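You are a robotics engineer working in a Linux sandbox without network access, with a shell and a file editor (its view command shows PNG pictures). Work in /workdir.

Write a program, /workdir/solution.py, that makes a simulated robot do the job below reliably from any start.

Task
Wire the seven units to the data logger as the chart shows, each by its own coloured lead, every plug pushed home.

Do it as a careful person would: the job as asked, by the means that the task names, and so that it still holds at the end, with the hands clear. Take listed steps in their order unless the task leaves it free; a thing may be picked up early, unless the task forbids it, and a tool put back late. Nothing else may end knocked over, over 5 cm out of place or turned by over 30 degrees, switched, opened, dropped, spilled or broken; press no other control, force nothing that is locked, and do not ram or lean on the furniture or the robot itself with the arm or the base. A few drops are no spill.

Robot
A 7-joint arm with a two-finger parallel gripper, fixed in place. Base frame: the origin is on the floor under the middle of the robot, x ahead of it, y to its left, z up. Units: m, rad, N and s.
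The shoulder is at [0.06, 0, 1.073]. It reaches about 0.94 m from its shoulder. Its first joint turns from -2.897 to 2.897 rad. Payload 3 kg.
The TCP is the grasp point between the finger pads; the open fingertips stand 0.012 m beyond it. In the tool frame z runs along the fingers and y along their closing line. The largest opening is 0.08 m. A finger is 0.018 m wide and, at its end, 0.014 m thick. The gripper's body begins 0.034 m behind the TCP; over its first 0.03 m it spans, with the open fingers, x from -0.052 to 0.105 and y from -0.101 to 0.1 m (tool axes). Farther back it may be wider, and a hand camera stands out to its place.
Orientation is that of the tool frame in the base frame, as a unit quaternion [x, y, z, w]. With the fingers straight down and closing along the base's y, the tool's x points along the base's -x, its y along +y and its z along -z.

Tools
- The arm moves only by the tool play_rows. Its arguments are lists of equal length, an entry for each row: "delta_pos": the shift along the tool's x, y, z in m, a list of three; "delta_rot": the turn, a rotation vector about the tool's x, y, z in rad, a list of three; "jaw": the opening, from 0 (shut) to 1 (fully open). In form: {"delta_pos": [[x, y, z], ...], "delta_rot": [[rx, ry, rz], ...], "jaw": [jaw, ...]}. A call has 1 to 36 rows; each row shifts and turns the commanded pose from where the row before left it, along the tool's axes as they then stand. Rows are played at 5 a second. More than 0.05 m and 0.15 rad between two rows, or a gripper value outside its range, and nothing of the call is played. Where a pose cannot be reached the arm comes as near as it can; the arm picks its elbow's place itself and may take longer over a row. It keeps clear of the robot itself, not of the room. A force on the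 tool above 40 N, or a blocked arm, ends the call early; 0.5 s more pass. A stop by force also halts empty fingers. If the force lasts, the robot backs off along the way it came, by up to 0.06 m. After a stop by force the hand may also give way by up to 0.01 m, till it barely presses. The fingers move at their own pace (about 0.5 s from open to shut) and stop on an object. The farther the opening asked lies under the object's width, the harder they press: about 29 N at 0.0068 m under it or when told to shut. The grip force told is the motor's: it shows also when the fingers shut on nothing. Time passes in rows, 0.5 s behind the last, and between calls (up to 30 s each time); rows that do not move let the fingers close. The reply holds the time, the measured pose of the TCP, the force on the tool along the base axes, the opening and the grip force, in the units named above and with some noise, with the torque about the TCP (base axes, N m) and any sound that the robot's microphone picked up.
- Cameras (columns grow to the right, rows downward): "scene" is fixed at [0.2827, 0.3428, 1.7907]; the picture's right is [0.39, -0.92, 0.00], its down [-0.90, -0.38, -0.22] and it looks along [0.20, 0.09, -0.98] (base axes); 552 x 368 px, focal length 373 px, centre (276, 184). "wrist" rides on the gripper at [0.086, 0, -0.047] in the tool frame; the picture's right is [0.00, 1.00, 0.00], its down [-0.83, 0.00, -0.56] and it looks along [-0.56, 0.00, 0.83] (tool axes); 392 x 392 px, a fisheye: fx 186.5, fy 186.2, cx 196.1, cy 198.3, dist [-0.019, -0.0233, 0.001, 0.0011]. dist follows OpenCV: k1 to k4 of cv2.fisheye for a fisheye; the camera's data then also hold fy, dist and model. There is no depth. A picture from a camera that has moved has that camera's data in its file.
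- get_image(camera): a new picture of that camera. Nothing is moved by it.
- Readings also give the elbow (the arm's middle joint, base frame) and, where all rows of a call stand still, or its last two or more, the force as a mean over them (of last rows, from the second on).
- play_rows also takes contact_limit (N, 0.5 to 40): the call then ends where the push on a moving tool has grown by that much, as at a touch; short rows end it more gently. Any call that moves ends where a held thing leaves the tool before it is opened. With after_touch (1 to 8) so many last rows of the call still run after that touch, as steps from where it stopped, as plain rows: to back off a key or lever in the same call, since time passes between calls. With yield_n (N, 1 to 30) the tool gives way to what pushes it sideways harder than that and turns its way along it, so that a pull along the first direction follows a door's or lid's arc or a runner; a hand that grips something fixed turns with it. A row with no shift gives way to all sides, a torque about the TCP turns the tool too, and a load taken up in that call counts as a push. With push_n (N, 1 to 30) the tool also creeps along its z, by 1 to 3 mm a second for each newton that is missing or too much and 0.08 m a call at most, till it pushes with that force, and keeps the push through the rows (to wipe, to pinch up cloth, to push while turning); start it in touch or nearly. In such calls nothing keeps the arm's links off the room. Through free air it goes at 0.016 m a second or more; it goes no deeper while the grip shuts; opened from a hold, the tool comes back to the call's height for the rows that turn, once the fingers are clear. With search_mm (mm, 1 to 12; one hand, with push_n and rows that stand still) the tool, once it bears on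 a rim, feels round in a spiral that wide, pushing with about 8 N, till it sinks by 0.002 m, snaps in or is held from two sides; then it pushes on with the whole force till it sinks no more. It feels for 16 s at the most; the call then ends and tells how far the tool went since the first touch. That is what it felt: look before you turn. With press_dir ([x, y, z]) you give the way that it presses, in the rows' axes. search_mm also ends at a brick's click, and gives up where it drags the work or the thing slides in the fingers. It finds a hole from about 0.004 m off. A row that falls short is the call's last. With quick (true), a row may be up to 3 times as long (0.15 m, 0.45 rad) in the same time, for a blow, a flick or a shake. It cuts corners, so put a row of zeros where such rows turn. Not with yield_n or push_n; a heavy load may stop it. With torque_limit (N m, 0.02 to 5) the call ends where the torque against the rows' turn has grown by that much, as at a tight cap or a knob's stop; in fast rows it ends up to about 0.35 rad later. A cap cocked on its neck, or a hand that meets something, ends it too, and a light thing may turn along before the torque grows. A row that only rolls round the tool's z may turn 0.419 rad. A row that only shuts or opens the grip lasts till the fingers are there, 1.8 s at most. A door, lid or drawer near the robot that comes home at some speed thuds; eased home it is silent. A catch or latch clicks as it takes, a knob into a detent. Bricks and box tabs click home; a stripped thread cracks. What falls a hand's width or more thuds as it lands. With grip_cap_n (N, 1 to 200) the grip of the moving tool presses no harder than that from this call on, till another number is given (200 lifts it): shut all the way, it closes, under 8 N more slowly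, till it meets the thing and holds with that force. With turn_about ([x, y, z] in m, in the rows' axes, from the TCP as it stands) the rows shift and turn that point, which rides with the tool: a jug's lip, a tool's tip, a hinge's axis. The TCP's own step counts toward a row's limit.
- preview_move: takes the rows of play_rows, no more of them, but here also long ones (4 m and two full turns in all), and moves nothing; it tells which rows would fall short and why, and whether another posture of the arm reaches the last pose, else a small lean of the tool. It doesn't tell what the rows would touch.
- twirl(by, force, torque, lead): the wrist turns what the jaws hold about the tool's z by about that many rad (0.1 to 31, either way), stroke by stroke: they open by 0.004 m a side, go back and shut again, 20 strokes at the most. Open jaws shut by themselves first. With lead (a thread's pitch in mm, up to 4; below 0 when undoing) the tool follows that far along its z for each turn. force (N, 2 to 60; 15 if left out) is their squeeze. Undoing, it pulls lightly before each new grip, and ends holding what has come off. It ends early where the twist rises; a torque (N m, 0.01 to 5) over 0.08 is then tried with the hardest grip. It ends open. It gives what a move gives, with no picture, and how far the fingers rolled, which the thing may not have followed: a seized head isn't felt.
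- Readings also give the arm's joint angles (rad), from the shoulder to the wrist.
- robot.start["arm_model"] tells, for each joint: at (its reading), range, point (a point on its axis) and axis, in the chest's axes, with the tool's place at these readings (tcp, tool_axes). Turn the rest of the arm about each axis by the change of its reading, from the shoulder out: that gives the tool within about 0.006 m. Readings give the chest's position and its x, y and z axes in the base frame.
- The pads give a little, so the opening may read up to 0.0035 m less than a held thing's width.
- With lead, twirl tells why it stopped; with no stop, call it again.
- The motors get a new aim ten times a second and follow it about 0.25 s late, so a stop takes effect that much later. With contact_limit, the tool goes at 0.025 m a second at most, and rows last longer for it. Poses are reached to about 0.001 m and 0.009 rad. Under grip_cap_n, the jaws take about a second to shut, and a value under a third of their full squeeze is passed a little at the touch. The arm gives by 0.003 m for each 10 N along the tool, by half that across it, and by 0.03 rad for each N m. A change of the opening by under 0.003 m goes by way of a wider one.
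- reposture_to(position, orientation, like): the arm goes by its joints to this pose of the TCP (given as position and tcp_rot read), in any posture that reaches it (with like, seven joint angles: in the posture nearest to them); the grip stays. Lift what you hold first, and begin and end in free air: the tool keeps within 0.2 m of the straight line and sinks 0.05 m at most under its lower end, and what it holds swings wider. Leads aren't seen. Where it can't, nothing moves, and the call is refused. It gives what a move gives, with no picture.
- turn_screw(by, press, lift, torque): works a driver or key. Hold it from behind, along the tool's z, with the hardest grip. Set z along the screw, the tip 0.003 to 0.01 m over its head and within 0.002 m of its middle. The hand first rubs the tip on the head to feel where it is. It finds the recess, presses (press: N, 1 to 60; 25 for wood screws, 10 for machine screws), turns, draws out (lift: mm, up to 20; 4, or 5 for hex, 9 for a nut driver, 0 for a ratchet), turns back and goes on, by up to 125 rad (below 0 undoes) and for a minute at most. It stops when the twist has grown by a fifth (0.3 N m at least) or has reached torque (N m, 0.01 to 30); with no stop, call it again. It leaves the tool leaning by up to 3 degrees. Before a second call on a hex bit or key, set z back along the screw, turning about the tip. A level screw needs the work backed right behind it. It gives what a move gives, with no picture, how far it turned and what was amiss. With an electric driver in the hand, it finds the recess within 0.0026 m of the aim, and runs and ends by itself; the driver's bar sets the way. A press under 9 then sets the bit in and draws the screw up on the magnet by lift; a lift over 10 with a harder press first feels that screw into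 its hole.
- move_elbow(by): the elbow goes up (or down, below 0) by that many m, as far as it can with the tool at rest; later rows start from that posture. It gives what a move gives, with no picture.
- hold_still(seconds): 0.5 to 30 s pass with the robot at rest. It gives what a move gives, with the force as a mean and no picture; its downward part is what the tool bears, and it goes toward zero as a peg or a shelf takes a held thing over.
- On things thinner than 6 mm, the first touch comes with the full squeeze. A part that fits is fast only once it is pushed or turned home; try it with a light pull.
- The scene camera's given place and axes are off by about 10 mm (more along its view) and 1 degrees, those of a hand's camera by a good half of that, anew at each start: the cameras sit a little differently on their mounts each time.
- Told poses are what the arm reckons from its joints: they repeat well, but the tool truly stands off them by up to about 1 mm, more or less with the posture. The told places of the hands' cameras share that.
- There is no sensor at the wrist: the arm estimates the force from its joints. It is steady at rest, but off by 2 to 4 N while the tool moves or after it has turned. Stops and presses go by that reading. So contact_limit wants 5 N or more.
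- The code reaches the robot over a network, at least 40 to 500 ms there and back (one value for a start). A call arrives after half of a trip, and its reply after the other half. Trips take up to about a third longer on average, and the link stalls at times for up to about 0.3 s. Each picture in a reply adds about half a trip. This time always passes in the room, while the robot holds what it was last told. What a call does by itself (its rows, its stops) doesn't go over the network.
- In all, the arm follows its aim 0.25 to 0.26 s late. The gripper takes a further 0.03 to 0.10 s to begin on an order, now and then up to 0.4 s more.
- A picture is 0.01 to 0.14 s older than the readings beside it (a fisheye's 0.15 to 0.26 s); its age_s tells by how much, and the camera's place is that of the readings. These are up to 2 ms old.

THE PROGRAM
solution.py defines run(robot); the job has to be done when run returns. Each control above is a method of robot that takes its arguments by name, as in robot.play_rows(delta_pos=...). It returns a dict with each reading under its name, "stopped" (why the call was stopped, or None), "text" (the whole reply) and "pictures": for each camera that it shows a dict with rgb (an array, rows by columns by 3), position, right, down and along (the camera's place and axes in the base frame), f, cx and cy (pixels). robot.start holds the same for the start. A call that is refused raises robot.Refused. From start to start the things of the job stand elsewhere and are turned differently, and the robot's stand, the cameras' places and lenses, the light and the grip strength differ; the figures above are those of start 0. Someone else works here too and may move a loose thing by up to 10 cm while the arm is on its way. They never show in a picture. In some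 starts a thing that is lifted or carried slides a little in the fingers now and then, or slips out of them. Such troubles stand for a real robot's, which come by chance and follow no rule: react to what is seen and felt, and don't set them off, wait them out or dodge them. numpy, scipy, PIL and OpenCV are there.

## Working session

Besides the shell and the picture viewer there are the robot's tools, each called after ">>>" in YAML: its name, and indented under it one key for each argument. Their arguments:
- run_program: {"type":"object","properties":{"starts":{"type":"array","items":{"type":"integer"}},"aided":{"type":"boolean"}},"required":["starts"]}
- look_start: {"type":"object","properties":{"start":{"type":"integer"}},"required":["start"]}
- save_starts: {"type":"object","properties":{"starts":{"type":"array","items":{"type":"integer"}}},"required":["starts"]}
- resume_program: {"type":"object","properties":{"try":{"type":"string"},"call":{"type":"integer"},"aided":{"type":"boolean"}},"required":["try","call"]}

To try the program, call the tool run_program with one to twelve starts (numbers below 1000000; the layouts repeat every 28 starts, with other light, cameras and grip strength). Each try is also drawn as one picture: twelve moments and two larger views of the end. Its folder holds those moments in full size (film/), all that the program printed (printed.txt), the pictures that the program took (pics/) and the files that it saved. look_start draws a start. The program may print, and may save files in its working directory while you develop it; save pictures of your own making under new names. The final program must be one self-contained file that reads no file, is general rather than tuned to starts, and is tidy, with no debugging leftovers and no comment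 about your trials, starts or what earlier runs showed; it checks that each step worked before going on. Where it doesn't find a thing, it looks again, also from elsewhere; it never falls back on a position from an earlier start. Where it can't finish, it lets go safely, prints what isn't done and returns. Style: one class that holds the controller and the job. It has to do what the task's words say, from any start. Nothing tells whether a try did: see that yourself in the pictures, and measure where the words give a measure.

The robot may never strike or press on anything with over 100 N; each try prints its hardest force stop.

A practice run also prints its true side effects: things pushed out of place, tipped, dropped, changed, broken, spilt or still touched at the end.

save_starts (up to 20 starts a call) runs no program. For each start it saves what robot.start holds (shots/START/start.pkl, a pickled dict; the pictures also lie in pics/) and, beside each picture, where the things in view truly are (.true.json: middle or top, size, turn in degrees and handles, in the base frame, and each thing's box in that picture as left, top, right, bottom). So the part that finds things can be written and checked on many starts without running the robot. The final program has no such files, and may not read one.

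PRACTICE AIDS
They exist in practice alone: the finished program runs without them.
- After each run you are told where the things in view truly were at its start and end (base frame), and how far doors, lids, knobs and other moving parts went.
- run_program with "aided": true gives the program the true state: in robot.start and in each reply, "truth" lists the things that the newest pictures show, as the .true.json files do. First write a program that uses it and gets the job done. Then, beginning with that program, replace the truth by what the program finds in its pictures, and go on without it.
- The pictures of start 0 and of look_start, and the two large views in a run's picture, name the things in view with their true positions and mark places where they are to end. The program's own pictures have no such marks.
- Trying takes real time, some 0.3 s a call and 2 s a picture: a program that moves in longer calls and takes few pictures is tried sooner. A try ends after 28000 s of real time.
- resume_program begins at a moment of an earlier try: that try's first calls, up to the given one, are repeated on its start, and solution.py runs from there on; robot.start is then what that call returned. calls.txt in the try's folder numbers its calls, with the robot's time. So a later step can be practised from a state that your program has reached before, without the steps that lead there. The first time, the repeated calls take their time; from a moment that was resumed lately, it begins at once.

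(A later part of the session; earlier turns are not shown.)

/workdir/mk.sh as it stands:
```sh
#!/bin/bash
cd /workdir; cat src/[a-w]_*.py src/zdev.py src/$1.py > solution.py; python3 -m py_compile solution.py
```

```bash
cd /workdir && cat src/d_locate.py src/f_plugs.py
```

```text
    # ---------------------------------------------------------------- finding the devices

    def row_guesses(self, view):
        """Likely bench frames (origin, angle), by the colours of the devices' tops."""
        cell, span = 0.005, 1.15
        line = np.arange(-span, span, cell)
        level = (self.grid(line, line, USUAL_TABLE_Z + HOUSING_Z) - self.origin) @ self.axes
        flat = self.pick(view.rgb, self.project(view, level)) + 1
        seen = flat.sum(2) > 12
        if not seen.any():
            return []
        red, green, blue = np.moveaxis(np.log(flat / np.median(flat[seen], 0) + 0.1), 2, 0)
        looks = np.dstack([green, np.minimum(red, green) - blue, blue - red, green - (red + blue) / 2])
        looks = np.clip(looks * seen[..., None], [-1, -0.2, -0.3, -0.2], [0.5, 0.8, 0.4, 0.2])
        looks = looks.astype(np.float32)

        def patch(image, x, width, near, far):
            mean = cv2.blur(image, (round(width / cell), round((far - near) / cell)))
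            return np.roll(mean, (-round((near + far) / 2 / cell), -round(x / cell)), (0, 1))

        found = []
        for degrees in range(-180, 180, 2):
            spin = cv2.getRotationMatrix2D((span / cell, span / cell), degrees, 1)
            light, *tints = cv2.split(cv2.warpAffine(looks, spin, looks.shape[:2]))
            score = sum(np.tanh((patch(light, x, 0.08, 0.003, 0.022) - patch(light, x, 0.08, 0.03, 0.075)) / 0.8)
                        for x in (-0.09, 0, 0.09))
            for tint, unit, strength in zip(tints, (2, 1, 5), (0.3, 0.15, 0.05)):
                own = patch(tint, UNITS[unit].x, 0.06, -0.02, 0.07)
                score += np.tanh((own - np.maximum(np.roll(own, 15, 1), np.roll(own, -15, 1))) / strength)
            score[(line < 0.45) | (line > 0.95)] = 0
            score[:, np.abs(line) > 0.45] = 0
            row, column = np.unravel_index(score.argmax(), score.shape)
            axes = Rotation.from_euler("z", degrees, degrees=True).as_matrix()
            found.append((score[row, column], axes @ [line[column], line[row], USUAL_TABLE_Z], axes))
        guesses = []
        for score, origin, axes in sorted(found, key=lambda guess: -guess[0]):
            if score > 2.8 and all(np.linalg.norm(origin - other) > 0.08 for other, _ in guesses):
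                guesses.append((origin, axes))
        return guesses[:2]

    def mouth_scores(self, view, kind, xs, zs):
        """How much each point of the front faces looks like the mouth of such a socket."""
        cell = xs[1] - xs[0]
        face = self.pick(view.rgb.mean(2), self.project(view, self.grid(xs, 0.0, zs)), cv2.INTER_CUBIC)
        half = [int((size / 2 + 0.0025) / cell) for size in kind.mouth]
        x, z = np.meshgrid(*(np.arange(-n, n + 1) * cell for n in half))
        if kind.round:
            outside = np.hypot(x, z) - kind.mouth[0] / 2
        else:
            outside = np.maximum(np.abs(x) - kind.mouth[0] / 2, np.abs(z) - kind.mouth[1] / 2)
        face = cv2.copyMakeBorder(face, half[1], half[1], half[0], half[0], cv2.BORDER_REPLICATE)
        scores = cv2.matchTemplate(face, np.tanh(outside / 0.0008).astype(np.float32), cv2.TM_CCOEFF_NORMED)
        return scores * (cv2.blur(face, (3, 3)) > 3)[half[1]:-half[1], half[0]:-half[0]]

    def find_mouth(self, view, socket, near, reach):
        """The middle of a socket's mouth on the front face, sought round (x, z), or None."""
        cell = 0.0004
        line = np.arange(-round((reach + 0.01) / cell), round((reach + 0.01) / cell) + 1) * cell
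        scores = self.mouth_scores(view, socket.kind, near[0] + line, near[1] + line)
        within = np.hypot(*np.meshgrid(line, line)) < reach
        row, column = np.unravel_index(np.where(within, scores, -2).argmax(), scores.shape)
        if scores[row, column] < max(0.8, scores[row - 1:row + 2, column - 1:column + 2].max()):
            return None
        fine = [cell * (c - a) / (2 * (2 * b - a - c) + 1e-9)
                for a, b, c in (scores[row, column - 1:column + 2], scores[row - 1:row + 2, column])]
        return np.array([near[0] + line[column] + fine[0], 0, near[1] + line[row] + fine[1]])

    def sight_sockets(self, view, reach):
        """(view, socket, pixel) of the near sockets, matched as one pattern up to reach from its place."""
        eye = self.eye(view)[0]
        near = [s for s in UNITS + PORTS if abs(s.x - eye[0]) < 0.16]
        cell = 0.0005
        xs = eye[0] + np.arange(-0.25, 0.25, cell)
        zs = SOCKET_Z + np.arange(-reach - 0.01, reach + 0.01, cell)
        maps = {kind: cv2.dilate(self.mouth_scores(view, kind, xs, zs), np.ones((5, 5)))
                for kind in {s.kind for s in near}}
        count, best = int(2 * reach / cell), (0, None)
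        for stretch, slope in product(np.linspace(-5, 5, 21) * reach, np.linspace(-0.045, 0.045, 7)):
            spots = [np.array([s.x + stretch * (s.x - eye[0]), SOCKET_Z + slope * (s.x - eye[0])]) for s in near]
            starts = [np.round((spot - reach - [xs[0], zs[0]]) / cell).astype(int) for spot in spots]
            total = sum(np.maximum(maps[s.kind][j:j + count, i:i + count] - 0.5, 0)
                        for s, (i, j) in zip(near, starts))
            if total.max() > best[0]:
                shift = np.array(np.unravel_index(total.argmax(), total.shape))[::-1] * cell - reach
                best = total.max(), [spot + shift for spot in spots]
        mouths = [(s, self.find_mouth(view, s, spot, 0.003)) for s, spot in zip(near, best[1] or [])]
        return [(view, s, self.project(view, mouth)) for s, mouth in mouths if mouth is not None]

    def adjust(self, sights, guess):
        """Fit the bench frame and the camera's mount to the sighted sockets; gives the usual miss in pixels."""
        spread = np.array([0.03, 0.03, 0.01, 0.05] + [0.006] * 3 + [0.01] * 3)

        def misses(units):
            change = units * spread
            self.origin = guess[0] + change[:3]
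            self.axes = guess[1] @ Rotation.from_rotvec(change[3] * UP).as_matrix()
            self.mount = change[4:]
            off = [self.project(view, [s.x, 0, SOCKET_Z]) - pixel for view, s, pixel in sights]
            return np.r_[np.clip(np.ravel(off), -50, 50) / 0.4, units]

        fit = least_squares(misses, np.zeros(10), loss="soft_l1", f_scale=2)
        return 0.4 * np.median(np.abs(misses(fit.x)[:-10]))

    def calibrate(self, guess):
        """From a rough bench frame to a fine one, and to the camera's true mount."""
        (self.origin, self.axes), self.mount = guess, np.zeros(6)
        self.travel([0, -0.14, 0.26], self.hand(0, 0.15), clear=0.26, jaw=0.08, rest=1)
        closer = [g for g in self.row_guesses(self.look()) if np.linalg.norm(g[0] - guess[0]) < 0.15]
        self.origin, self.axes = guess = closer[0] if closer else guess
        sights = []
        for x, y, z, heading, tilt in ((0, -0.10, 0.12, 0, 0.25), (0, -0.06, 0.10, 0.6, 0.3),
                                       (0, -0.06, 0.13, 0, 0.65), (0, -0.06, 0.10, -0.6, 0.3),
                                       (0, -0.07, 0.13, 0, -0.1), (0.21, -0.09, 0.10, 0, 0.25),
                                       (-0.3, -0.08, 0.10, 0, 0.25)):
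            self.travel([x, y, z], self.hand(heading, tilt), clear=0.09, rest=2)
            sights += self.sight_sockets(self.look(), 0.012 if sights else 0.03)
            if len(sights) < 5 or self.adjust(sights, guess) > 0.8:
                raise self.Failed("the sockets are not where the devices seemed to stand")
        if len(sights) < 25:
            raise self.Failed("too few sockets were seen")

    def outlooks(self):
        """Pictures in which to seek the devices: the scene's, then the hand's from all round."""
        yield self.view(self.robot.start["pictures"]["scene"])
        for bearing in (0.5, -0.2, 1.2, -0.9):
            self.origin, self.axes = np.array([0.0, 0.0, USUAL_TABLE_Z]), np.eye(3)
            heading = bearing - np.pi / 2
            self.travel(0.45 * self.forward(heading) + 0.38 * UP, self.hand(heading, 0), clear=0.3, rest=1)
            yield self.look()
            yield self.look("scene")

    def find_devices(self):
        for view in self.outlooks():
            for guess in self.row_guesses(view):
                try:
                    return self.calibrate(guess)
                except self.Failed as why:
                    print(why)
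        raise self.Failed("the logger and the units were not found")

    # ---------------------------------------------------------------- seeing leads and plugs

    @staticmethod
    def whiteness(rgb):
        """How surely each pixel is paler than the table round it, and set off from it by an edge."""
        pale = rgb.min(2)
        unshaded = cv2.blur(np.where(rgb.max(2) < 0.3, 1, pale), (3, 3))
        unshaded = cv2.morphologyEx(unshaded, cv2.MORPH_CLOSE, np.ones((21, 21)))
        usual = np.maximum(cv2.morphologyEx(unshaded, cv2.MORPH_OPEN, np.ones((45, 45))),
                           cv2.medianBlur(np.uint8(np.clip(unshaded * 100, 1, 255)), 81) / np.float32(100))
        slope = np.hypot(*np.gradient(np.log(cv2.GaussianBlur(rgb.mean(2), (0, 0), 1) + 0.05)))
        _, areas = cv2.connectedComponents(np.uint8(slope < 0.02), connectivity=4)
        sizes = np.bincount(areas.ravel())
        table = (np.bincount(areas.ravel(), np.ravel(pale > 1.12 * usual)) < 0.6 * sizes) & (sizes > 150)
        beside = cv2.dilate(cv2.blur(pale, (3, 3)) * (table[areas] & (areas > 0)), np.ones((9, 9)))
        return np.clip((pale / np.maximum(usual, beside) - 1.05) / 0.14, 0, 1)

    def lead_masks(self, view):
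        """For each lead, how surely each pixel of a hand's picture shows it."""
        if view.leads is None:
            ground = self.grid(np.arange(-0.44, 0.36, 0.004), np.arange(-0.3, -0.02, 0.004), 0.0)
            table = self.pick(view.rgb, self.project(view, ground)).reshape(-1, 3)
            rgb = view.rgb / np.median(table[table.sum(1) > 40], 0)
            hue, depth, light = cv2.split(cv2.cvtColor(rgb, cv2.COLOR_RGB2HSV))
            chroma = depth * light
            depth = chroma / (light + 0.15)
            nearest = np.argmin([np.abs((hue - own + 180) % 360 - 180) for own in HUES.values()], 0)
            view.leads = {}
            for i, colour in enumerate(HUES):
                own = chroma * (nearest == i)
                full = np.maximum(cv2.dilate(own, np.ones((5, 5))), 0.22)
                view.leads[colour] = np.clip(2.5 * own / full - 0.8, 0, 1) * np.clip((depth - 0.12) / 0.1, 0, 1)
            view.leads["white"] = self.whiteness(rgb) * (depth < 0.25)
        return view.leads

    @staticmethod
    def plug_parts(colour):
        """Corners of what surely shows a plug's colour (body, sleeve), of what may, and of its tip."""
        kind = LEADS[colour]
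        half = np.array([kind.width, BODY, kind.height]) / 2
        body = np.array([signs * (half - BEVEL * (1 - edge))
                         for signs in product((-1, 1), repeat=3) for edge in np.eye(3)])

        def cone(*rings):
            return np.array([[radius * np.cos(a), -BODY / 2 - back, radius * np.sin(a)]
                             for a in np.arange(8) * np.pi / 4 for radius, back in rings])

        lit = body[body[:, 2] > 0] if colour == "white" else body
        tip = np.array(list(product((-0.5, 0.5), (0, 1), (-0.5, 0.5)))) * [kind.mouth[0], kind.tip, kind.mouth[1]]
        return lit, cone((0.002, 0), (0.001, 0.016)), body, cone((0.0045, 0), (0.004, 0.02)), tip + BODY / 2 * AHEAD

    def outside(self, view, points, pixels):
        """How far the pixels lie outside the outline of a convex part."""
        corners = self.project(view, points)
        corners = corners[cv2.convexHull(corners.astype(np.float32), returnPoints=False)[:, 0]]
        normals = (np.roll(corners, -1, 0) - corners)[:, ::-1] * [1, -1]
        normals /= np.linalg.norm(normals, axis=1, keepdims=True) + 1e-9
        return (pixels @ normals.T - (corners * normals).sum(1)).max(1)

    def outline(self, view, plugs, parts=slice(2, 4)):
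        """A mask of the pixels that the plugs take up in a picture."""
        mask = np.zeros(view.rgb.shape[:2], np.float32)
        for plug in plugs:
            for part in self.plug_parts(plug.colour)[parts]:
                corners = self.project(view, plug.centre + part @ plug.axes.T)
                if corners.min() > -1000:
                    cv2.fillConvexPoly(mask, cv2.convexHull(np.int32(corners * 16)), 1, shift=4)
        return mask

    def hidden(self, view, colour, others=()):
        """How surely other leads or the other plugs hide each pixel."""
        masks = [mask for other, mask in self.lead_masks(view).items() if other != colour]
        return cv2.dilate(np.max(masks + [self.outline(view, others)], 0), np.ones((2, 2)))

    def patch(self, view, plug, others):
        """The pixels round a plug, how much they show of its lead and how little they are hidden."""
        middle = self.project(view, plug.centre)
        reach = 0.033 * view.focal[0] / np.linalg.norm(plug.centre - self.eye(view)[0])
        rows, columns = np.indices(view.rgb.shape[:2])
        near = np.hypot(columns - middle[0], rows - middle[1]) < reach
        return (np.column_stack([columns[near], rows[near]]), self.lead_masks(view)[plug.colour][near],
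                1 - self.hidden(view, plug.colour, others)[near])

    def fit_plug(self, views, plug, spread, others=(), steps=20):
        """The plug, shifted and turned in its own axes within about the spread, that best fits the pictures."""
        parts, spread = self.plug_parts(plug.colour), np.array(spread)
        patches = [self.patch(view, plug, others) for view in views]
        shown, clear = (np.concatenate([patch[i] for patch in patches]) for i in (1, 2))

        def posed(units):
            change = np.zeros(6)
            change[spread > 0] = units * spread[spread > 0]
            return plug.centre + plug.axes @ change[:3], plug.axes @ Rotation.from_rotvec(change[3:]).as_matrix()

        def distances(units, parts):
            centre, axes = posed(units)
            return np.hstack([[self.outside(view, centre + part @ axes.T, pixels) for part in parts]
                              for view, (pixels, _, _) in zip(views, patches)])

        def misses(units):
            cover = 0.5 - 0.5 * np.tanh(distances(units, parts[:4]))
            return np.r_[(np.clip(shown, cover[:2].max(0), cover.max(0)) - shown) * clear, units]

        fit = least_squares(misses, np.zeros(np.count_nonzero(spread)), max_nfev=steps, ftol=1e-3)
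        lit, sleeve, body, cable, tip = distances(fit.x, parts)
        zones = (lit < -0.5, (sleeve < 0) & (body > 1), (body > 1) & (body < 4) & (cable > 0), (tip < 1) & (body > 1))
        shares = [(shown * clear)[zone].sum() / (0.9 * clear[zone].sum() + 0.1 * zone.sum() + 1) for zone in zones]
        return Plug(plug.colour, *posed(fit.x), np.dot(shares, (1, 0.5, -0.7, -0.3 * (plug.colour != "white"))) - 0.5)

    def plug_guesses(self, colour, evidence, corner, spots):
        """Among spots on a millimetre map of a lead's colour, the likeliest plug and its likeliest reverse."""
        half = LEADS[colour].width / 2
        body = self.grid(np.linspace(0.0015 - half, half - 0.0015, 4), np.linspace(-0.012, 0.012, 7), 0.0)
        tail = self.grid(0.0, -np.linspace(0.016, 0.03, 6), 0.0)
        flanks = self.grid([-half - 0.004, half + 0.004], np.linspace(-0.012, 0.012, 5), 0.0)
        ends = self.grid([-half, half], [-0.02, 0.018], 0.0)
        front = self.grid(np.linspace(-half, half, 5), 0.019, 0.0)
        parts = [part.reshape(-1, 3) for part in (body, tail, flanks, ends, front)]
        weights = np.concatenate([np.full(len(part), weight / len(part))
                                  for part, weight in zip(parts, (1.5, 0.5, -0.4, -0.3, -0.3))])
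        turns = [self.level(heading) for heading in np.arange(24) * np.pi / 12]
        scores = np.array([self.pick(evidence, (spots[:, None] + np.vstack(parts) @ turn.T - corner)[..., :2] / 0.001)
                           @ weights for turn in turns])
        turn, spot = np.unravel_index(scores.argmax(), scores.shape)
        scores[:, np.linalg.norm(spots - spots[spot], axis=1) > 0.01] = -9
        scores[np.abs((np.arange(24) - turn) % 24 - 12) > 3] = -9
        picks = (turn, spot), np.unravel_index(scores.argmax(), scores.shape)
        return [Plug(colour, spots[j], turns[i], 0) for i, j in picks]

    def lying_plugs(self, view, colour):
        """The plugs of one lead that lie on the table in a picture, the surest first."""
        xs = self.eye(view)[0][0] + np.arange(-0.2, 0.2, 0.001)
        ground = self.grid(xs, np.arange(-0.35, -0.002, 0.001), LEADS[colour].height / 2)
        pixels = self.project(view, ground)
        disc = cv2.getStructuringElement(cv2.MORPH_ELLIPSE, (13, 13)).astype(np.float32)
        untried = (np.linalg.norm(pixels - view.centre, axis=2) < 168) & (ground[..., 1] < -0.008)
        seated, found = [self.seated(socket, own) for socket, own in self.filled.items()], []
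        for _ in range(5):
            hidden = self.pick(self.hidden(view, colour, seated + found), pixels)
            shown = self.pick(self.lead_masks(view)[colour], pixels) * (1 - hidden)
            own, other = (cv2.filter2D(mask, -1, disc / disc.sum()) for mask in (shown, hidden))
            spots = ground[untried & (own > 0.4) & (own > 0.75 * (1 - other))][::3]
            if len(spots) < 8:
                break
            guesses = self.plug_guesses(colour, 2 * shown + hidden - 1, ground[0, 0], spots)
            untried &= np.linalg.norm(ground - guesses[0].centre, axis=2) > 0.009
            plug = max((self.fit_plug([view], guess, FLAT_ON_TABLE, seated + found, steps=6) for guess in guesses),
                       key=lambda plug: plug.match)
            found += [plug] * int(plug.match > 0.45 and plug.centre[1] < -0.006)
        found = [self.fit_plug([view], plug, FLAT_ON_TABLE, seated + [p for p in found if p is not plug])
                 for plug in found]
        return sorted((plug for plug in found if plug.match > 0.55), key=lambda plug: -plug.match)

    def trace(self, view, plug):
        """Points and headings along the cable, from behind a plug on."""
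        own, other = cv2.blur(self.lead_masks(view)[plug.colour], (3, 3)), self.hidden(view, plug.colour)
        place, heading = plug.centre - plug.axes[:, 1] * (BODY / 2 + SLEEVE), self.heading(plug.axes)
        place[2], path = 0.005, []
        bends = np.linspace(-0.5, 0.5, 21)
        for _ in range(50):
            rays = place - np.array([np.outer(np.arange(2, 18) * 0.001, self.forward(heading + b)) for b in bends])
            pixels = self.project(view, rays)
            seen = (self.pick(own, pixels) + 0.3 * self.pick(other, pixels)).mean(1)
            best = np.argmax(seen - 0.3 * bends ** 2)
            if seen[best] < 0.2:
                break
            heading += bends[best]
            place = place - 0.004 * self.forward(heading)
            path.append((place, heading))
        return path

    def hover(self, x, y):
        """A picture from straight over a place, or from as near to that as the arm reaches."""
        axes = self.hand(0, -0.25)
        goal = np.array([x, min(y, HOVER_Y), 0.2]) - axes @ CAMERA
        inward = (-self.origin @ self.axes - goal) * [1, 1, 0]
        for _ in range(6):
            if self.reaches(goal, axes):
                break
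            goal += 0.025 * inward / np.linalg.norm(inward)
        self.travel(goal, axes, jaw=0.08, rest=2)
        return self.look()

    def look_down(self, x, y):
        """A picture from over a place; notes where free plugs lie in it."""
        view = self.hover(x, y)
        view.plugs = [plug for colour in LEADS if self.open_ends(colour)
                      for plug in self.lying_plugs(view, colour)[:len(self.open_ends(colour))]]
        self.lying = view.plugs + [
            old for old in self.lying if abs(old.centre[0] - x) > 0.13
            and all(np.linalg.norm(old.centre - plug.centre) > 0.02 for plug in view.plugs)]
        return view

    def seek(self, colour):
        """A picture from over a free plug of the lead, or over both, and those plugs."""
        def middle(plugs):
            spots = np.array([plug.centre[:2] for plug in plugs if plug.colour == colour])
            return [spots[np.linalg.norm(spots - spots[0], axis=1) < 0.09].mean(0)] if len(spots) else []

        known = [spot + [aside, 0] for spot in middle(self.lying) for aside in (0, -0.06, 0.06)]
        start = known[0][0] if known else self.place[0]
        for place in known + sorted(STATIONS, key=lambda place: abs(place[0] - start)) + CORNERS:
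            found = None
            for _ in range(3):
                view = self.look_down(*place)
                seen = middle(view.plugs)
                if not seen:
                    break
                found = view, [plug for plug in view.plugs if plug.colour == colour]
                if abs(seen[0][0] - place[0]) < 0.03 and abs(min(seen[0][1], HOVER_Y) - min(place[1], HOVER_Y)) < 0.05:
                    break
                place = seen[0]
            if found:
                return found
        raise self.Failed(f"no free {colour} plug was seen")
```

```bash
cd /workdir && cat src/g_take.py src/h_insert.py
```

```text
    # ---------------------------------------------------------------- taking a plug

    def clutter(self, view, plug, path):
        """A function that gives what stands in a rectangle on the table, a plug and its own cable aside.

        It gives three areas in mm²: of flat cables, of raised cables and of solid things.
        """
        cell, line = 0.001, np.arange(-0.22, 0.22, 0.001)
        ground = self.grid(plug.centre[0] + line, plug.centre[1] + line, 0.005)

        def footprint(other, back, front, margin):
            local = (ground - other.centre)[..., :2] @ other.axes[:2, :2]
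            return ((np.abs(local[..., 0]) < LEADS[other.colour].width / 2 + margin)
                    & (local[..., 1] > -back) & (local[..., 1] < front))

        solid, lifted = ground[..., 1] > -0.001, np.zeros(ground.shape[:2], bool)
        for other in view.plugs:
            if other is not plug:
                solid |= footprint(other, BODY / 2 + 0.003, BODY / 2 + LEADS[other.colour].tip, 0.001)
                lifted |= footprint(other, BODY / 2 + 0.03, 0, 0.002)
        for socket, colour in self.filled.items():
            solid |= footprint(self.seated(socket, colour), BODY / 2 + 0.022, BODY / 2, 0.003)

        own = self.outline(view, [plug])
        spine = self.project(view, [plug.centre] + [place for place, _ in path])
        cv2.polylines(own, [np.int32(spine[spine[:, 0] > -1000] * 16)], False, 1, 4, shift=4)
        masks = dict(self.lead_masks(view))
        masks[plug.colour] = cv2.morphologyEx(masks[plug.colour] * (1 - own), cv2.MORPH_OPEN, np.ones((2, 2)))
        masks["white"] = masks["white"] * (1 - cv2.dilate(self.outline(view, [plug], slice(4, 5)), np.ones((3, 3))))
        flat, raised = np.zeros(solid.shape, bool), 0.3 * (self.project(view, ground)[..., 0] < 0)
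        for colour, mask in masks.items():
            away = np.min([np.hypot(ground[..., 0] - socket.x, ground[..., 1]) for socket in self.chart[colour]
                           if socket in self.filled] + [np.ones(solid.shape)], 0)
            height = np.interp(away, *ARCH)
            lead = np.uint8(self.pick(mask, self.project(view, np.dstack([ground[..., :2], height]))) > 0.5)
            flat |= (lead > 0) & (height < 0.012)
            solid |= cv2.morphologyEx(lead, cv2.MORPH_OPEN, cv2.getStructuringElement(cv2.MORPH_ELLIPSE, (11, 11))) > 0
            raised = np.maximum(raised, cv2.dilate(lead * (height >= 0.012) * height / 0.03, np.ones((4, 4))))
        astride = flat & footprint(plug, BODY / 2 + SLEEVE, BODY / 2 + LEADS[plug.colour].tip, -0.003)
        astride = cv2.dilate(cv2.erode(np.uint8(astride), np.ones((2, 2))), np.ones((31, 31)))
        layers = np.dstack([flat, np.maximum(raised, flat * np.maximum(0.7 * astride, 0.4 * lifted)), solid])
        layers = layers.astype(np.float32)

        def areas(centre, heading, across, along):
            spots = centre + self.grid(np.arange(*across, cell), np.arange(*along, cell), 0.0) @ self.level(heading).T
            return self.pick(layers, (spots - ground[0, 0])[..., :2] / cell).sum((0, 1))

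        return areas

    def hand_fits(self, place, heading):
        """Whether the hand, with its fingers down on the table, stays clear of the devices and their plugs."""
        sine, cosine = abs(np.sin(heading)), np.cos(heading)
        need = 0.004 + 0.1 * sine + max(0.022 * cosine, -0.11 * cosine)
        if any(abs(socket.x - place[0]) < 0.13 for socket in self.filled):
            need += 0.035 * sine
        return abs(heading) < 2.2 and -place[1] > need

    def rate_grip(self, areas, place, heading, width, skew, play):
        """What it costs to close the fingers on something of this width that lies on the table."""
        gap = (width + 0.022 * abs(np.sin(skew))) / 2 + play
        flat, raised, solid = areas(place, heading + skew, (-gap - FINGER, gap + FINGER), (-0.009, 0.013))
        cost = 6 * skew ** 2 + 0.3 * (play < 0.004) + raised / 15 + solid / 3
        cost += flat / 8 if width < 0.006 else min(flat / 20, 1)
        cost += sum(2 * (np.linalg.norm((place - spot)[:2]) < reach) for spot, reach in self.missed)
        return Grip(cost, place, heading + skew, width, 2 * gap, flat > 8 and width > 0.006)

    def plan_grip(self, plug, areas):
        """The least hindered way to grip a plug for plugging it in, or None."""
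        kind, heading, grips = LEADS[plug.colour], self.heading(plug.axes), []
        covered = areas(plug.centre, heading, (-kind.width / 2, kind.width / 2), (-BODY / 2, BODY / 2 + kind.tip))[1]
        for skew, back, play, shift in product((0, -0.15, 0.15, -0.3, 0.3, -0.45, 0.45), (0.0025, 0, 0.006),
                                               (0.005, 0.003), (0, -0.0015, 0.0015)):
            place = plug.centre + plug.axes @ [shift, -back, 0]
            if self.hand_fits(place, heading + skew):
                grip = self.rate_grip(areas, place, heading, kind.width, skew, play)
                grips.append(grip._replace(cost=grip.cost + covered / 20 + 100 * abs(back - 0.0025) + 200 * abs(shift)))
        return min(grips, key=lambda grip: grip.cost, default=None)

    def plan_hold(self, plug, path, areas):
        """The least hindered hold by which a plug can be drawn out: on its tip, body, sleeve or cable."""
        heading, kind = self.heading(plug.axes), LEADS[plug.colour]
        holds = [(plug.centre - back * plug.axes[:, 1], heading, size, extra) for back, size, extra in (
            (0.003, kind.width, 0), (0.009, kind.width, 0), (0.014, kind.width, 0.3), (0.026, 0.008, 0.5),
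            (-0.013, kind.width, 1.5), (-0.025, kind.mouth[0] - 0.001, 2))]
        holds += [(place, heading, 0.0045, 0.5 + 0.04 * i) for i, (place, heading) in enumerate(path)]
        grips = []
        for (place, heading, size, extra), skew, reverse in product(holds, (0, -0.25, 0.25, -0.5, 0.5), (0, 1)):
            facing = (heading + np.pi * (1 + reverse)) % (2 * np.pi) - np.pi
            if self.hand_fits(place, facing + skew) and place[1] > TABLE_FRONT and place[0] < TABLE_END:
                grip = self.rate_grip(areas, place, facing, size, skew, 0.0035)
                behind = areas(place, heading, (-0.018, 0.018), (-0.035, -0.009))
                grips.append((grip._replace(cost=grip.cost + extra + reverse + behind[1] / 100 + behind[2] / 60), reverse))
        return min(grips, key=lambda hold: hold[0].cost, default=(None, 0))

    def lower(self, place):
        """Lower the open fingers gently; gives by how much something stopped them short."""
        self.move((place + 0.018 * UP, None, 0.012))
        if self.move((place, None, SLOW), contact_limit=6):
            return 0.0
        short = self.place[2] - place[2]
        self.move((np.r_[place[:2], self.place[2] + 0.001], None, SLOW))
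        return short

    def look_again(self, view, plug, grip, tilt):
        """The plug as it is seen from close over a grip."""
        self.travel(np.r_[grip.place[:2], 0.08], self.hand(grip.heading, tilt), jaw=0.06, rest=2)
        others = [other for other in view.plugs if other is not plug]
        near = self.look()
        found = self.fit_plug([view, near], plug, [0.004, 0.004, 0.004, 0.1, 0, 0.1], others)
        self.note("near", near, plug, found)
        if found.match < plug.match - 0.35 or np.linalg.norm((found.centre - plug.centre)[:2]) > 0.008:
            raise self.Failed(f"the {plug.colour} plug no longer lies where it did")
        return found

    def take(self, view, plug, grip, tilt):
        """Grip a plug; gives its pose in the tool's axes."""
        kind = LEADS[plug.colour]
        self.missed.append((grip.place, 0.005))
        found = self.look_again(view, plug, grip, tilt)
        raised = max(found.centre[2] - kind.height / 2 - 0.0015, 0)
        place = np.r_[(grip.place + found.centre - plug.centre)[:2], GRIP_Z + max(raised, 0.0035 * grip.shallow)]
        self.move((place + 0.055 * UP, None, FAST), jaw=grip.opening)
        if self.lower(place) > (0.002 if grip.shallow else 0.0055):
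            raise self.Failed(f"something lies in the way of the fingers at the {plug.colour} plug")
        self.move(jaw=0, rest=1)
        if self.reply["width"] > kind.width + 0.001 and not grip.shallow:
            self.move(jaw=grip.opening, rest=1)
            self.move((place + 0.004 * UP, None, SLOW))
            self.move(jaw=0, rest=1)
        if not self.holds(kind):
            raise self.Failed(f"the fingers closed to {self.reply['width']:.4f} m on the {plug.colour} plug")
        self.missed.pop()
        centre = (np.r_[found.centre[:2], kind.height / 2 + raised] - self.place) @ self.turn
        return Plug(plug.colour, centre * [1, 0, 1], self.turn.T @ self.level(grip.heading), 1)

    def holds(self, kind):
        return abs(self.reply["width"] - (kind.width - 0.0008)) < 0.0012

    def let_go(self):
        """Open a little and rise clear."""
        self.move(jaw=max(self.reply["width"] + 0.005, 0.013, self.jaw * 0.08), rest=2)
        self.move((np.r_[self.place[:2], max(self.place[2], 0.09)], None, 0.025))

    def clearing(self, plug, areas, length):
        """A place near a plug with room for the fingers, where it can be laid by a hold this far behind it."""
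        def cost(spot):
            hold = spot - length * AHEAD
            taut = max([np.hypot(hold[0] - socket.x, hold[1]) + length - 0.4
                        for socket, colour in self.filled.items() if colour == plug.colour] + [0])
            away = np.linalg.norm((spot - plug.centre)[:2])
            return (areas(spot, 0, (-0.033, 0.033), (-0.025, 0.03)) @ [1 / 150, 1 / 60, 1 / 30]
                    + areas(hold, 0, (-0.022, 0.022), (-0.012, 0.012)) @ [0, 1 / 100, 1 / 30]
                    + 100 * taut + 12 * away + 100 * max(TABLE_FRONT - hold[1], 0) + 60 * max(0.03 - away, 0))

        spots = self.grid(np.clip(plug.centre[0] + np.arange(-0.11, 0.115, 0.01), -0.5, 0.32),
                          np.arange(-0.2, -0.075, 0.01), 0.0)
        return min(spots.reshape(-1, 3), key=cost)

    def cable_offset(self, colour, grip):
        """How far a cable runs beside a grip, as seen from close by."""
        view, across = self.look(), np.arange(-0.006, 0.0062, 0.0005)
        spots = grip.place + self.grid(across, np.arange(-0.004, 0.0045, 0.001), 0.0) @ self.level(grip.heading).T
        shown = self.pick(self.lead_masks(view)[colour], self.project(view, spots)).mean(0)
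        if shown.max() < 0.3:
            raise self.Failed(f"the {colour} cable no longer lies where it did")
        return self.level(grip.heading)[:, 0] * (shown @ across) / shown.sum()

    def draw_out(self, view, plug, grip, reverse, areas):
        """Lift a plug out of the clutter and lay it down, pointing at the faces, where the fingers have room."""
        length = np.linalg.norm((grip.place - plug.centre)[:2])
        if length < 0.03:
            length = (plug.centre - grip.place) @ plug.axes[:, 1]
        goal = self.clearing(plug, areas, length)
        self.note("draw", view, plug, grip, reverse, goal)
        self.missed.append((grip.place, 0.012))
        if length < 0.027:
            shift = self.look_again(view, plug, grip, 0.05).centre - plug.centre
        else:
            self.travel(np.r_[grip.place[:2], 0.08], self.hand(grip.heading, 0.05), jaw=0.06, rest=2)
            shift = self.cable_offset(plug.colour, grip)
        place = np.r_[(grip.place + shift)[:2], PINCH_Z + 0.004 * grip.shallow]
        self.move((place + 0.055 * UP, None, FAST), jaw=grip.opening)
        if self.lower(place) > 0.004:
            raise self.Failed(f"something lies in the way of the fingers at the {plug.colour} lead")
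        self.move(jaw=0, rest=1)
        if not max(0.0015, grip.width - 0.007) < self.reply["width"] < grip.width + 0.003:
            raise self.Failed(f"the fingers closed to {self.reply['width']:.4f} m on the {plug.colour} lead")
        self.missed.pop()
        pointing = (grip.heading + np.pi * (1 + reverse)) % (2 * np.pi) - np.pi
        heading = np.clip(grip.heading - pointing, -2.1, 2.1)
        trail = self.forward(pointing + heading - grip.heading)
        back = self.place + 0.018 * UP - 0.03 * (length > 0) * self.forward(pointing)
        back[1] = min(back[1], self.place[1])
        down = np.r_[(goal - length * trail)[:2], PINCH_Z + 0.007]
        while not self.hand_fits(down, heading):
            down[1] -= 0.01
        high = 0.06 + 0.7 * abs(length)
        self.move((self.place + 0.004 * UP, None, SLOW), (back, None, 0.012), (np.r_[back[:2], high], None, 0.02),
                  (np.r_[(down + (0.01 + length / 2) * trail)[:2], high], self.hand(heading, 0.05), 0.02),
                  (down + 0.012 * UP + 0.008 * trail, None, 0.012))
        self.move((down, None, SLOW), contact_limit=6)
        self.let_go()
        self.lying = [plug._replace(centre=down + length * trail)] + [p for p in self.lying if p is not plug]

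    # ---------------------------------------------------------------- plugging in

    @staticmethod
    def seated(socket, colour):
        return Plug(colour, np.array([socket.x, -BODY / 2, SOCKET_Z]), np.eye(3), 1)

    def stance(self, socket):
        """The hand's tilt, and the roll of a round plug, with which the arm reaches a socket."""
        stances = [(TILT, 0), (0.34, 0)] + [(0.34, roll) for roll in (-0.12, -0.22, -0.32) if socket.kind.round]
        for tilt, roll in stances:
            axes = Rotation.from_rotvec(roll * AHEAD).as_matrix() @ self.hand(0, tilt)
            if self.reaches([socket.x, -0.002, SOCKET_Z + 0.01], axes):
                break
        return tilt, roll

    @staticmethod
    def carrying(held, centre, roll):
        """The tool's pose that puts the held plug at a place, pointing at the faces."""
        axes = Rotation.from_rotvec(roll * AHEAD).as_matrix() @ held.axes.T
        return centre - axes @ held.centre, axes

    def carry(self, held, socket, roll):
        """Bring the held plug close before a socket."""
        here = self.place
        home, axes = self.carrying(held, self.seated(socket, held.colour).centre, roll)
        goal = home - (socket.kind.tip + 0.007) * AHEAD
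        self.move((np.r_[here[:2], 0.04], None, 0.015), (np.r_[here[0], min(here[1], -0.07), CARRY_Z], None, 0.025),
                  (np.r_[goal[0], -0.07, CARRY_Z], axes, 0.03), (np.r_[goal[:2], CARRY_Z], None, 0.02),
                  (goal, None, 0.012), rest=2)
        if self.reply["stopped"] or not self.holds(socket.kind):
            raise self.Failed(f"the {held.colour} plug slipped or caught on its way")

    def push(self, depth, limit):
        """Push straight ahead, up to a depth or a force."""
        self.move((np.r_[self.place[0], depth, self.place[2]], None, 0.001), contact_limit=limit)

    def regrip(self, socket, depth, tilt, roll):
        """Grip a plug that stands in a socket, its middle at this depth, anew and square."""
        turn = Rotation.from_rotvec(roll * AHEAD).as_matrix()
        place = np.array([socket.x, depth, SOCKET_Z]) + turn @ [0, -0.003, 0.009]
        self.move(jaw=socket.kind.width + 0.005, rest=2)
        self.move((place, turn @ self.hand(0, tilt), SLOW))
        self.move(jaw=0, rest=1)
        if not self.holds(socket.kind):
            raise self.Failed(f"the fingers found no plug in {socket.name}")

    def insert(self, held, socket, tilt, roll):
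        """Put the held plug into the socket before it and push it home."""
        self.note("in hand", self.look(), held, socket)
        home, axes = self.carrying(held, self.seated(socket, held.colour).centre, roll)
        tip, heard = socket.kind.tip, len(self.sounds)

        def snapped():
            return "snap" in self.sounds[heard:]

        self.move((home - (tip + 0.003) * AHEAD, axes, 0.004))
        self.push(home[1] + 0.003, 10)
        self.note("entry", home, snapped())
        if not snapped() and self.measured_place()[1] < home[1] - tip + 0.0035:
            self.move((home - (tip + 0.001) * AHEAD, axes, 0.004))
            self.move(rest=2, push_n=15, search_mm=4, press_dir=(AHEAD @ self.turn).tolist())
            self.aim = self.measured()
            self.note("search", home, snapped())
            if not snapped() and self.place[1] < home[1] - tip + 0.003:
                self.move((self.place - 0.015 * AHEAD, None, SLOW))
                raise self.Failed(f"the {held.colour} plug did not find the mouth of {socket.name}")
        if not snapped():
            self.move((self.place - 0.001 * AHEAD, None, 0.002))
            self.push(home[1] + 0.008, 24)
            self.note("press", home, snapped())
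        if not snapped():
            self.move((self.place - 0.001 * AHEAD, None, 0.002))
            self.regrip(socket, min(self.place[1] - home[1], 0) - BODY / 2, tilt, roll)
            self.push(self.place[1] + 0.015, 28)
            self.note("regrip", home, snapped())
        if not snapped():
            self.move((self.place - 0.025 * AHEAD, None, 0.003))
            raise self.Failed(f"the {held.colour} plug did not go home in {socket.name}")
        self.move((self.place - 0.0005 * AHEAD, None, 0.002))
        self.let_go()
        self.filled[socket] = held.colour

    def put_down(self):
        """Lay down whatever the fingers hold, back from the faces, and rise clear."""
        if self.jaw == 0 and self.reply["width"] > 0.002 and self.place[2] > 0.028:
            here = self.place
            things = [plug.centre for plug in self.lying] + [[socket.x, -0.1, 0] for socket in self.filled]
            spots = self.grid(np.clip(here[0] + np.arange(-0.06, 0.065, 0.01), -0.5, 0.32), min(here[1], -0.11), 0.0)
            spot = max(spots, key=lambda spot: min([np.linalg.norm(spot - thing) for thing in things] + [0.06])
                       - 0.2 * abs(spot[0] - here[0]))
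            self.move((np.r_[here[:2], CARRY_Z], None, 0.015), (spot + CARRY_Z * UP, self.hand(), 0.02),
                      (spot + 0.035 * UP, None, 0.012))
            self.move((spot + (GRIP_Z + 0.004) * UP, None, SLOW), contact_limit=6)
        self.let_go()
```

```bash
cd /workdir && cat src/j_job.py src/zdev.py src/x2.py; cat off.py seq.py tr.py
```

```text
    # ---------------------------------------------------------------- the job

    def open_ends(self, colour):
        return sorted((socket for socket in self.chart[colour] if socket not in self.filled), key=lambda end: end.x)

    def course(self, colour):
        """Points along the V in which a lead will come to lie."""
        left, right = sorted(socket.x for socket in self.chart[colour])
        depth = 0.045 + np.sqrt(0.22 ** 2 - min(right - left, 0.4) ** 2 / 4)
        corners = np.array([[left, 0], [left, -0.048], [(left + right) / 2, -depth], [right, -0.048], [right, 0]])
        return np.vstack([np.linspace(a, b, 30) for a, b in zip(corners, corners[1:])])

    def plan_order(self):
        """The order of the leads in which each is least hindered by those before it and those after it."""
        harm = dict.fromkeys(permutations(LEADS, 2), 0.0)
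        for x, y in STATIONS:
            view = self.look_down(x, y)
            for plug in view.plugs:
                if min(STATIONS, key=lambda station: abs(station[0] - plug.centre[0]))[0] != x:
                    continue
                beside = plug.centre + self.grid(np.arange(-0.025, 0.025, 0.001), np.arange(-0.014, 0.02, 0.001), 0.0) @ plug.axes.T
                path = np.array([[place + step * self.forward(heading) for step in (0, 0.001, 0.002, 0.003)]
                                 for place, heading in self.trace(view, plug) or [(plug.centre, 0)]])
                for other, mask in self.lead_masks(view).items():
                    if other != plug.colour:
                        crowd, crossings = (self.pick(mask, self.project(view, spots)).sum() for spots in (beside, path))
                        harm[plug.colour, other] += min(crowd / 300, 0.6) + 0.25 * crossings / 4.5
                        gap = np.linalg.norm(self.course(other) - plug.centre[:2], axis=1).min()
                        harm[other, plug.colour] += np.interp(gap, (0.015, 0.035, 0.07), (1, 0.3, 0))
        order = min(permutations(LEADS), key=lambda order: sum(harm[pair] for pair in combinations(order, 2)))
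        self.note("order", order, {pair: harm[pair] for pair in combinations(order, 2) if harm[pair] > 0.2})
        return order

    def plug_one(self, colour):
        """One attempt to put a free plug of the lead into one of its open sockets, or to free a plug for that."""
        view, plugs = self.seek(colour)
        plugs, ends = sorted(plugs, key=lambda plug: plug.centre[0]), self.open_ends(colour)
        if len(plugs) < len(ends):
            ends = [max(ends, key=lambda end: abs(end.x - plugs[0].centre[0]))]
        options = []
        for plug, socket in zip(plugs, ends):
            path = self.trace(view, plug)
            areas = self.clutter(view, plug, path)
            far = 10 * abs(socket.x - plug.centre[0]) - 10 * max(0.8 - plug.match, 0)
            grip, (hold, reverse) = self.plan_grip(plug, areas), self.plan_hold(plug, path, areas)
            self.note("plan", view, plug, grip, hold, socket)
            options += [(grip.cost - far, plug, socket, grip, None)] if grip else []
            options += [(hold.cost + 3 - far, plug, socket, hold, (reverse, areas))] if hold else []
        if not options:
            raise self.Failed(f"the {colour} lead offers no hold")
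        _, plug, socket, grip, drawing = min(options, key=lambda option: option[0])
        if drawing:
            return self.draw_out(view, plug, grip, *drawing)
        tilt, roll = self.stance(socket)
        held = self.take(view, plug, grip, tilt)
        self.lying = [other for other in self.lying if other is not plug]
        self.carry(held, socket, roll)
        self.insert(held, socket, tilt, roll)

    def inspect(self):
        """Look at every plug that is to be in a socket, and strike off those that are not."""
        self.sounds = []
        for x in (-0.3, -0.06, 0.06, 0.26):
            near = [socket for socket in self.filled if abs(socket.x - x) < (0.12 if abs(x) > 0.1 else 0.061)]
            view = self.hover(x, -0.1) if near else None
            for socket in near:
                home = self.seated(socket, self.filled[socket])
                seen = self.fit_plug([view], home, [0.0005, 0.004, 0.001, 0.02, 0, 0])
                self.note("seat", view, socket, seen)
                if seen.match < 0.3 or np.linalg.norm(seen.centre - home.centre) > 0.006:
                    print(f"the {home.colour} plug has come out of {socket.name}")
                    del self.filled[socket]
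                    self.lying.append(home._replace(centre=home.centre - 0.06 * AHEAD))

    def wire(self, colour):
        for _ in range(8):
            if "pop" in self.sounds:
                self.inspect()
            if not self.open_ends(colour):
                return
            try:
                self.plug_one(colour)
            except self.Failed as why:
                print(why)
                self.put_down()

    def work(self):
        self.find_devices()
        self.note("found")
        order = self.plan_order()
        for _ in range(2):
            for colour in order:
                self.wire(colour)
            self.inspect()
            if len(self.filled) == 2 * len(self.chart):
                break


import pickle, time, traceback, copy
np.set_printoptions(suppress=True, linewidth=200)
mm=lambda p: (np.asarray(p)*1000).round(1).tolist()
class Rec:
    def __init__(s, robot):
        s.r = robot; s.start = robot.start; s.Refused = robot.Refused; s.log = [('start', {}, robot.start)]; s.notes=[]
    def __getattr__(s, name):
        def call(**kw):
            r = getattr(s.r, name)(**kw); s.log.append((name, kw, r))
            if r.get('stopped') and name == 'play_rows' and 'contact_limit' not in kw: print(f'   [{len(s.log)-1}] t={r["time_s"]} stop:', r['stopped'][:80], r['wrist_force'])
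            if name=='play_rows' and ('heard: pop' in r['text'] or 'thud' in r['text']): print(f'   [{len(s.log)-1}] HEARD',[l for l in r['text'].splitlines() if l.startswith('heard')])
            return r
        return call
    def save(s): pickle.dump(s.log, open('log.pkl', 'wb')); pickle.dump(s.notes, open('notes.pkl', 'wb'))
class Dev(Wiring):
    def look(s,camera='wrist'):
        v=super().look(camera); v.n=len(s.robot.log)-1; v.pose=(s.place,s.turn); return v
    def true(s,colour):
        out=[]
        for t in s.reply.get('truth',[]):
            if t['name']==colour+' plug':
                y=np.radians(t['yaw']+90);h=np.array([np.cos(y),np.sin(y),0])@s.axes
                out.append((mm((np.array(t['centre'])-s.origin)@s.axes),round(np.degrees(np.arctan2(-h[0],h[1]))),t.get('tilt')))
        return out
    def note(s,what,*a):
        n=len(s.robot.log)-1; F=(np.array(s.reply['wrist_force'])@s.axes).round(1).tolist(); t=f'[{n}] t={s.reply["time_s"]:.0f}'
        plain=lambda x: x.n if isinstance(x,SimpleNamespace) else tuple(plain(y) for y in x) if isinstance(x,tuple) else x
        s.robot.notes.append((what,n,[plain(x) for x in a],(s.place,s.turn),[(k.name,c) for k,c in s.filled.items()]))
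        G=lambda g,p: None if g is None else f"c{g.cost:.1f} h{np.degrees(g.heading):.0f} d{np.linalg.norm((g.place-p.centre)[:2])*1000:.0f}"+' sh'*bool(g.shallow)
        if what=='found':
            pickle.dump((s.origin,s.axes,s.mount),open('cal.pkl','wb')); print('frame',s.origin.round(4),'mount',mm(s.mount))
        if what=='order': print('order',a[0],{k:round(float(v),1) for k,v in a[1].items()})
        if what=='plan':
            v,p,g,h,k=a; print(t,f'{p.colour}->{k.name} at',mm(p.centre[:2]),round(np.degrees(s.heading(p.axes))),'m%.2f'%p.match,'grip',G(g,p),'hold',G(h,p))
        if what=='draw':
            v,p,g,r,goal=a; print('   DRAW',t,p.colour,mm(p.centre[:2]),G(g,p),'rev'*r,'to',mm(goal[:2]))
        if what=='near':
            v,p,q=a; print('     near',mm((q.centre-p.centre)@p.axes),'pitch %.0f'%np.degrees(np.arcsin(q.axes[2,1])),'m%.2f'%q.match)
        if what=='in hand':
            v,h,k=a; c=s.place+s.turn@h.centre
            print('     hand',k.name,'w',s.reply['width'],[(np.round(np.array(x[0])-c*1000,1).tolist(),x[2]) for x in s.true(h.colour) if np.linalg.norm(np.array(x[0])-c*1000)<20])
        if what in('entry','search','press','regrip'):
            print('    ',what,mm(s.measured_place()-a[0]),'snap' if a[1] else '',F)
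        if what=='seat':
            v,k,q=a; print('     seat',k.name,mm(q.centre-[k.x,-BODY/2,SOCKET_Z]),'m%.2f'%q.match)
def run(robot):
    rec=Rec(robot); w=Dev(rec)
    try:
        w.work()
        print('FILLED',len(w.filled),'t',w.reply['time_s'])
        for y,z,t in ((-0.06,0.2,0.6),(-0.1,0.24,0.45)):
            w.travel([0,y,z],w.hand(0,t),jaw=0.08,rest=2); w.look()
    except Exception: traceback.print_exc(file=__import__('sys').stdout)
    finally: rec.save()
from geo import *
import solution as S, types, sys, time
def load(d):
    log=pickle.load(open(d+'/log.pkl','rb'))
    w=S.Wiring(types.SimpleNamespace(start=log[0][2]))
    w.origin,w.axes,w.mount=pickle.load(open(d+'/cal.pkl','rb'))
    return w,log
def hdg(axes): return np.degrees(np.arctan2(-axes[0,1],axes[1,1]))
def draw(w,v,plugs,sc=3,img=None):
    im=cv2.resize(np.clip(v.rgb[...,::-1] if img is None else img,0,255).astype(np.uint8),None,fx=sc,fy=sc,interpolation=cv2.INTER_CUBIC)
    for p in plugs:
        for part in w.plug_parts(p.colour)[1:3]:
            c=(w.project(v,p.centre+part@p.axes.T)+0.5)*sc-0.5
            cv2.polylines(im,[(cv2.convexHull(c.astype(np.float32))*16).astype(np.int32)],True,(255,255,0),1,cv2.LINE_AA,4)
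    return im
COL={'red':(0,0,255),'green':(0,200,0),'yellow':(0,255,255),'blue':(255,80,0),'white':(255,255,255),'purple':(200,0,160),'orange':(0,128,255)}
def maskimg(w,v): return sum(m[...,None]*np.array(COL[c],np.float32) for c,m in w.lead_masks(v).items())
mm=lambda p:(np.asarray(p)*1000).round(1).tolist()
def notes(d): return pickle.load(open(d+'/notes.pkl','rb'))
def P(t): return S.Plug(*t)
def truth(w,r,colour,near):
    best=None
    for t in r.get('truth',[]):
        if t['name']==colour+' plug':
            c=(np.array(t['centre'])-w.origin)@w.axes
            if np.linalg.norm(c-near)<0.02: best=(c,t)
    return best
from off import *
d=sys.argv[1]; a,b=int(sys.argv[2]),int(sys.argv[3]); mode=sys.argv[4] if len(sys.argv)>4 else 'top'
w,log=load(d)
ims=[]
for n,(name,kw,r) in enumerate(log):
    if name!='get_image' or not a<=n<=b or 'wrist' not in r['pictures']: continue
    v=w.view(r['pictures']['wrist']); e=w.eye(v)[0]
    if mode=='top':
        if e[2]<0.17: continue
        g=w.grid(e[0]+np.arange(-0.26,0.26,0.001),np.arange(0.04,-0.33,-0.001),0.005)
        im=w.pick(v.rgb,w.project(v,g))[...,::-1].clip(0,255).astype(np.uint8).copy()
    else: im=cv2.resize(v.rgb[::-1,::-1,::-1][70:].clip(0,255).astype(np.uint8),None,fx=1.3,fy=1.3).copy()
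    cv2.putText(im,f'{n} x={e[0]*1000:.0f}',(5,im.shape[0]-8),0,0.6,(0,255,255),2); ims.append(im)
C=4
while len(ims)%C: ims.append(ims[0]*0)
cv2.imwrite('v/a.png',np.vstack([np.hstack(ims[i:i+C]) for i in range(0,len(ims),C)][:5]))
print(len(ims))
from off import *
d=sys.argv[1]; a,b=int(sys.argv[2]),int(sys.argv[3]); cols=sys.argv[4:]
w,log=load(d)
mm=lambda p:(np.asarray(p)*1000).round().astype(int).tolist()
for n,(name,kw,r) in enumerate(log):
    if not a<=n<=b or name=='preview_move': continue
    out=[]
    for t in r.get('truth',[]):
        if t['name'].endswith('plug') and t['name'].split()[0] in cols:
            y=np.radians(t['yaw']+90);h=np.array([np.cos(y),np.sin(y),0])@w.axes
            out.append((t['name'][0],mm((np.array(t['centre'])-w.origin)@w.axes),round(np.degrees(np.arctan2(-h[0],h[1]))),t.get('tilt')))
    s=''
    if 'position' in r: s=f"{mm((np.array(r['position'])-w.origin)@w.axes)} F{(np.array(r['wrist_force'])@w.axes).round().astype(int).tolist()} w{r['width']*1000:.1f}"
    print(n,name[:4],s,(r.get('stopped') or '')[:45],[l for l in r['text'].split('\n') if l.startswith('heard')] or '',out)
```

```bash
cd /workdir && ./mk.sh x2 && ls runs
```

```text
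003_start0
004_start0
005_start0
006_start0
007_start0
008_start1
008_start10
008_start14
008_start17
009_start0
009_start17
010_start17
```

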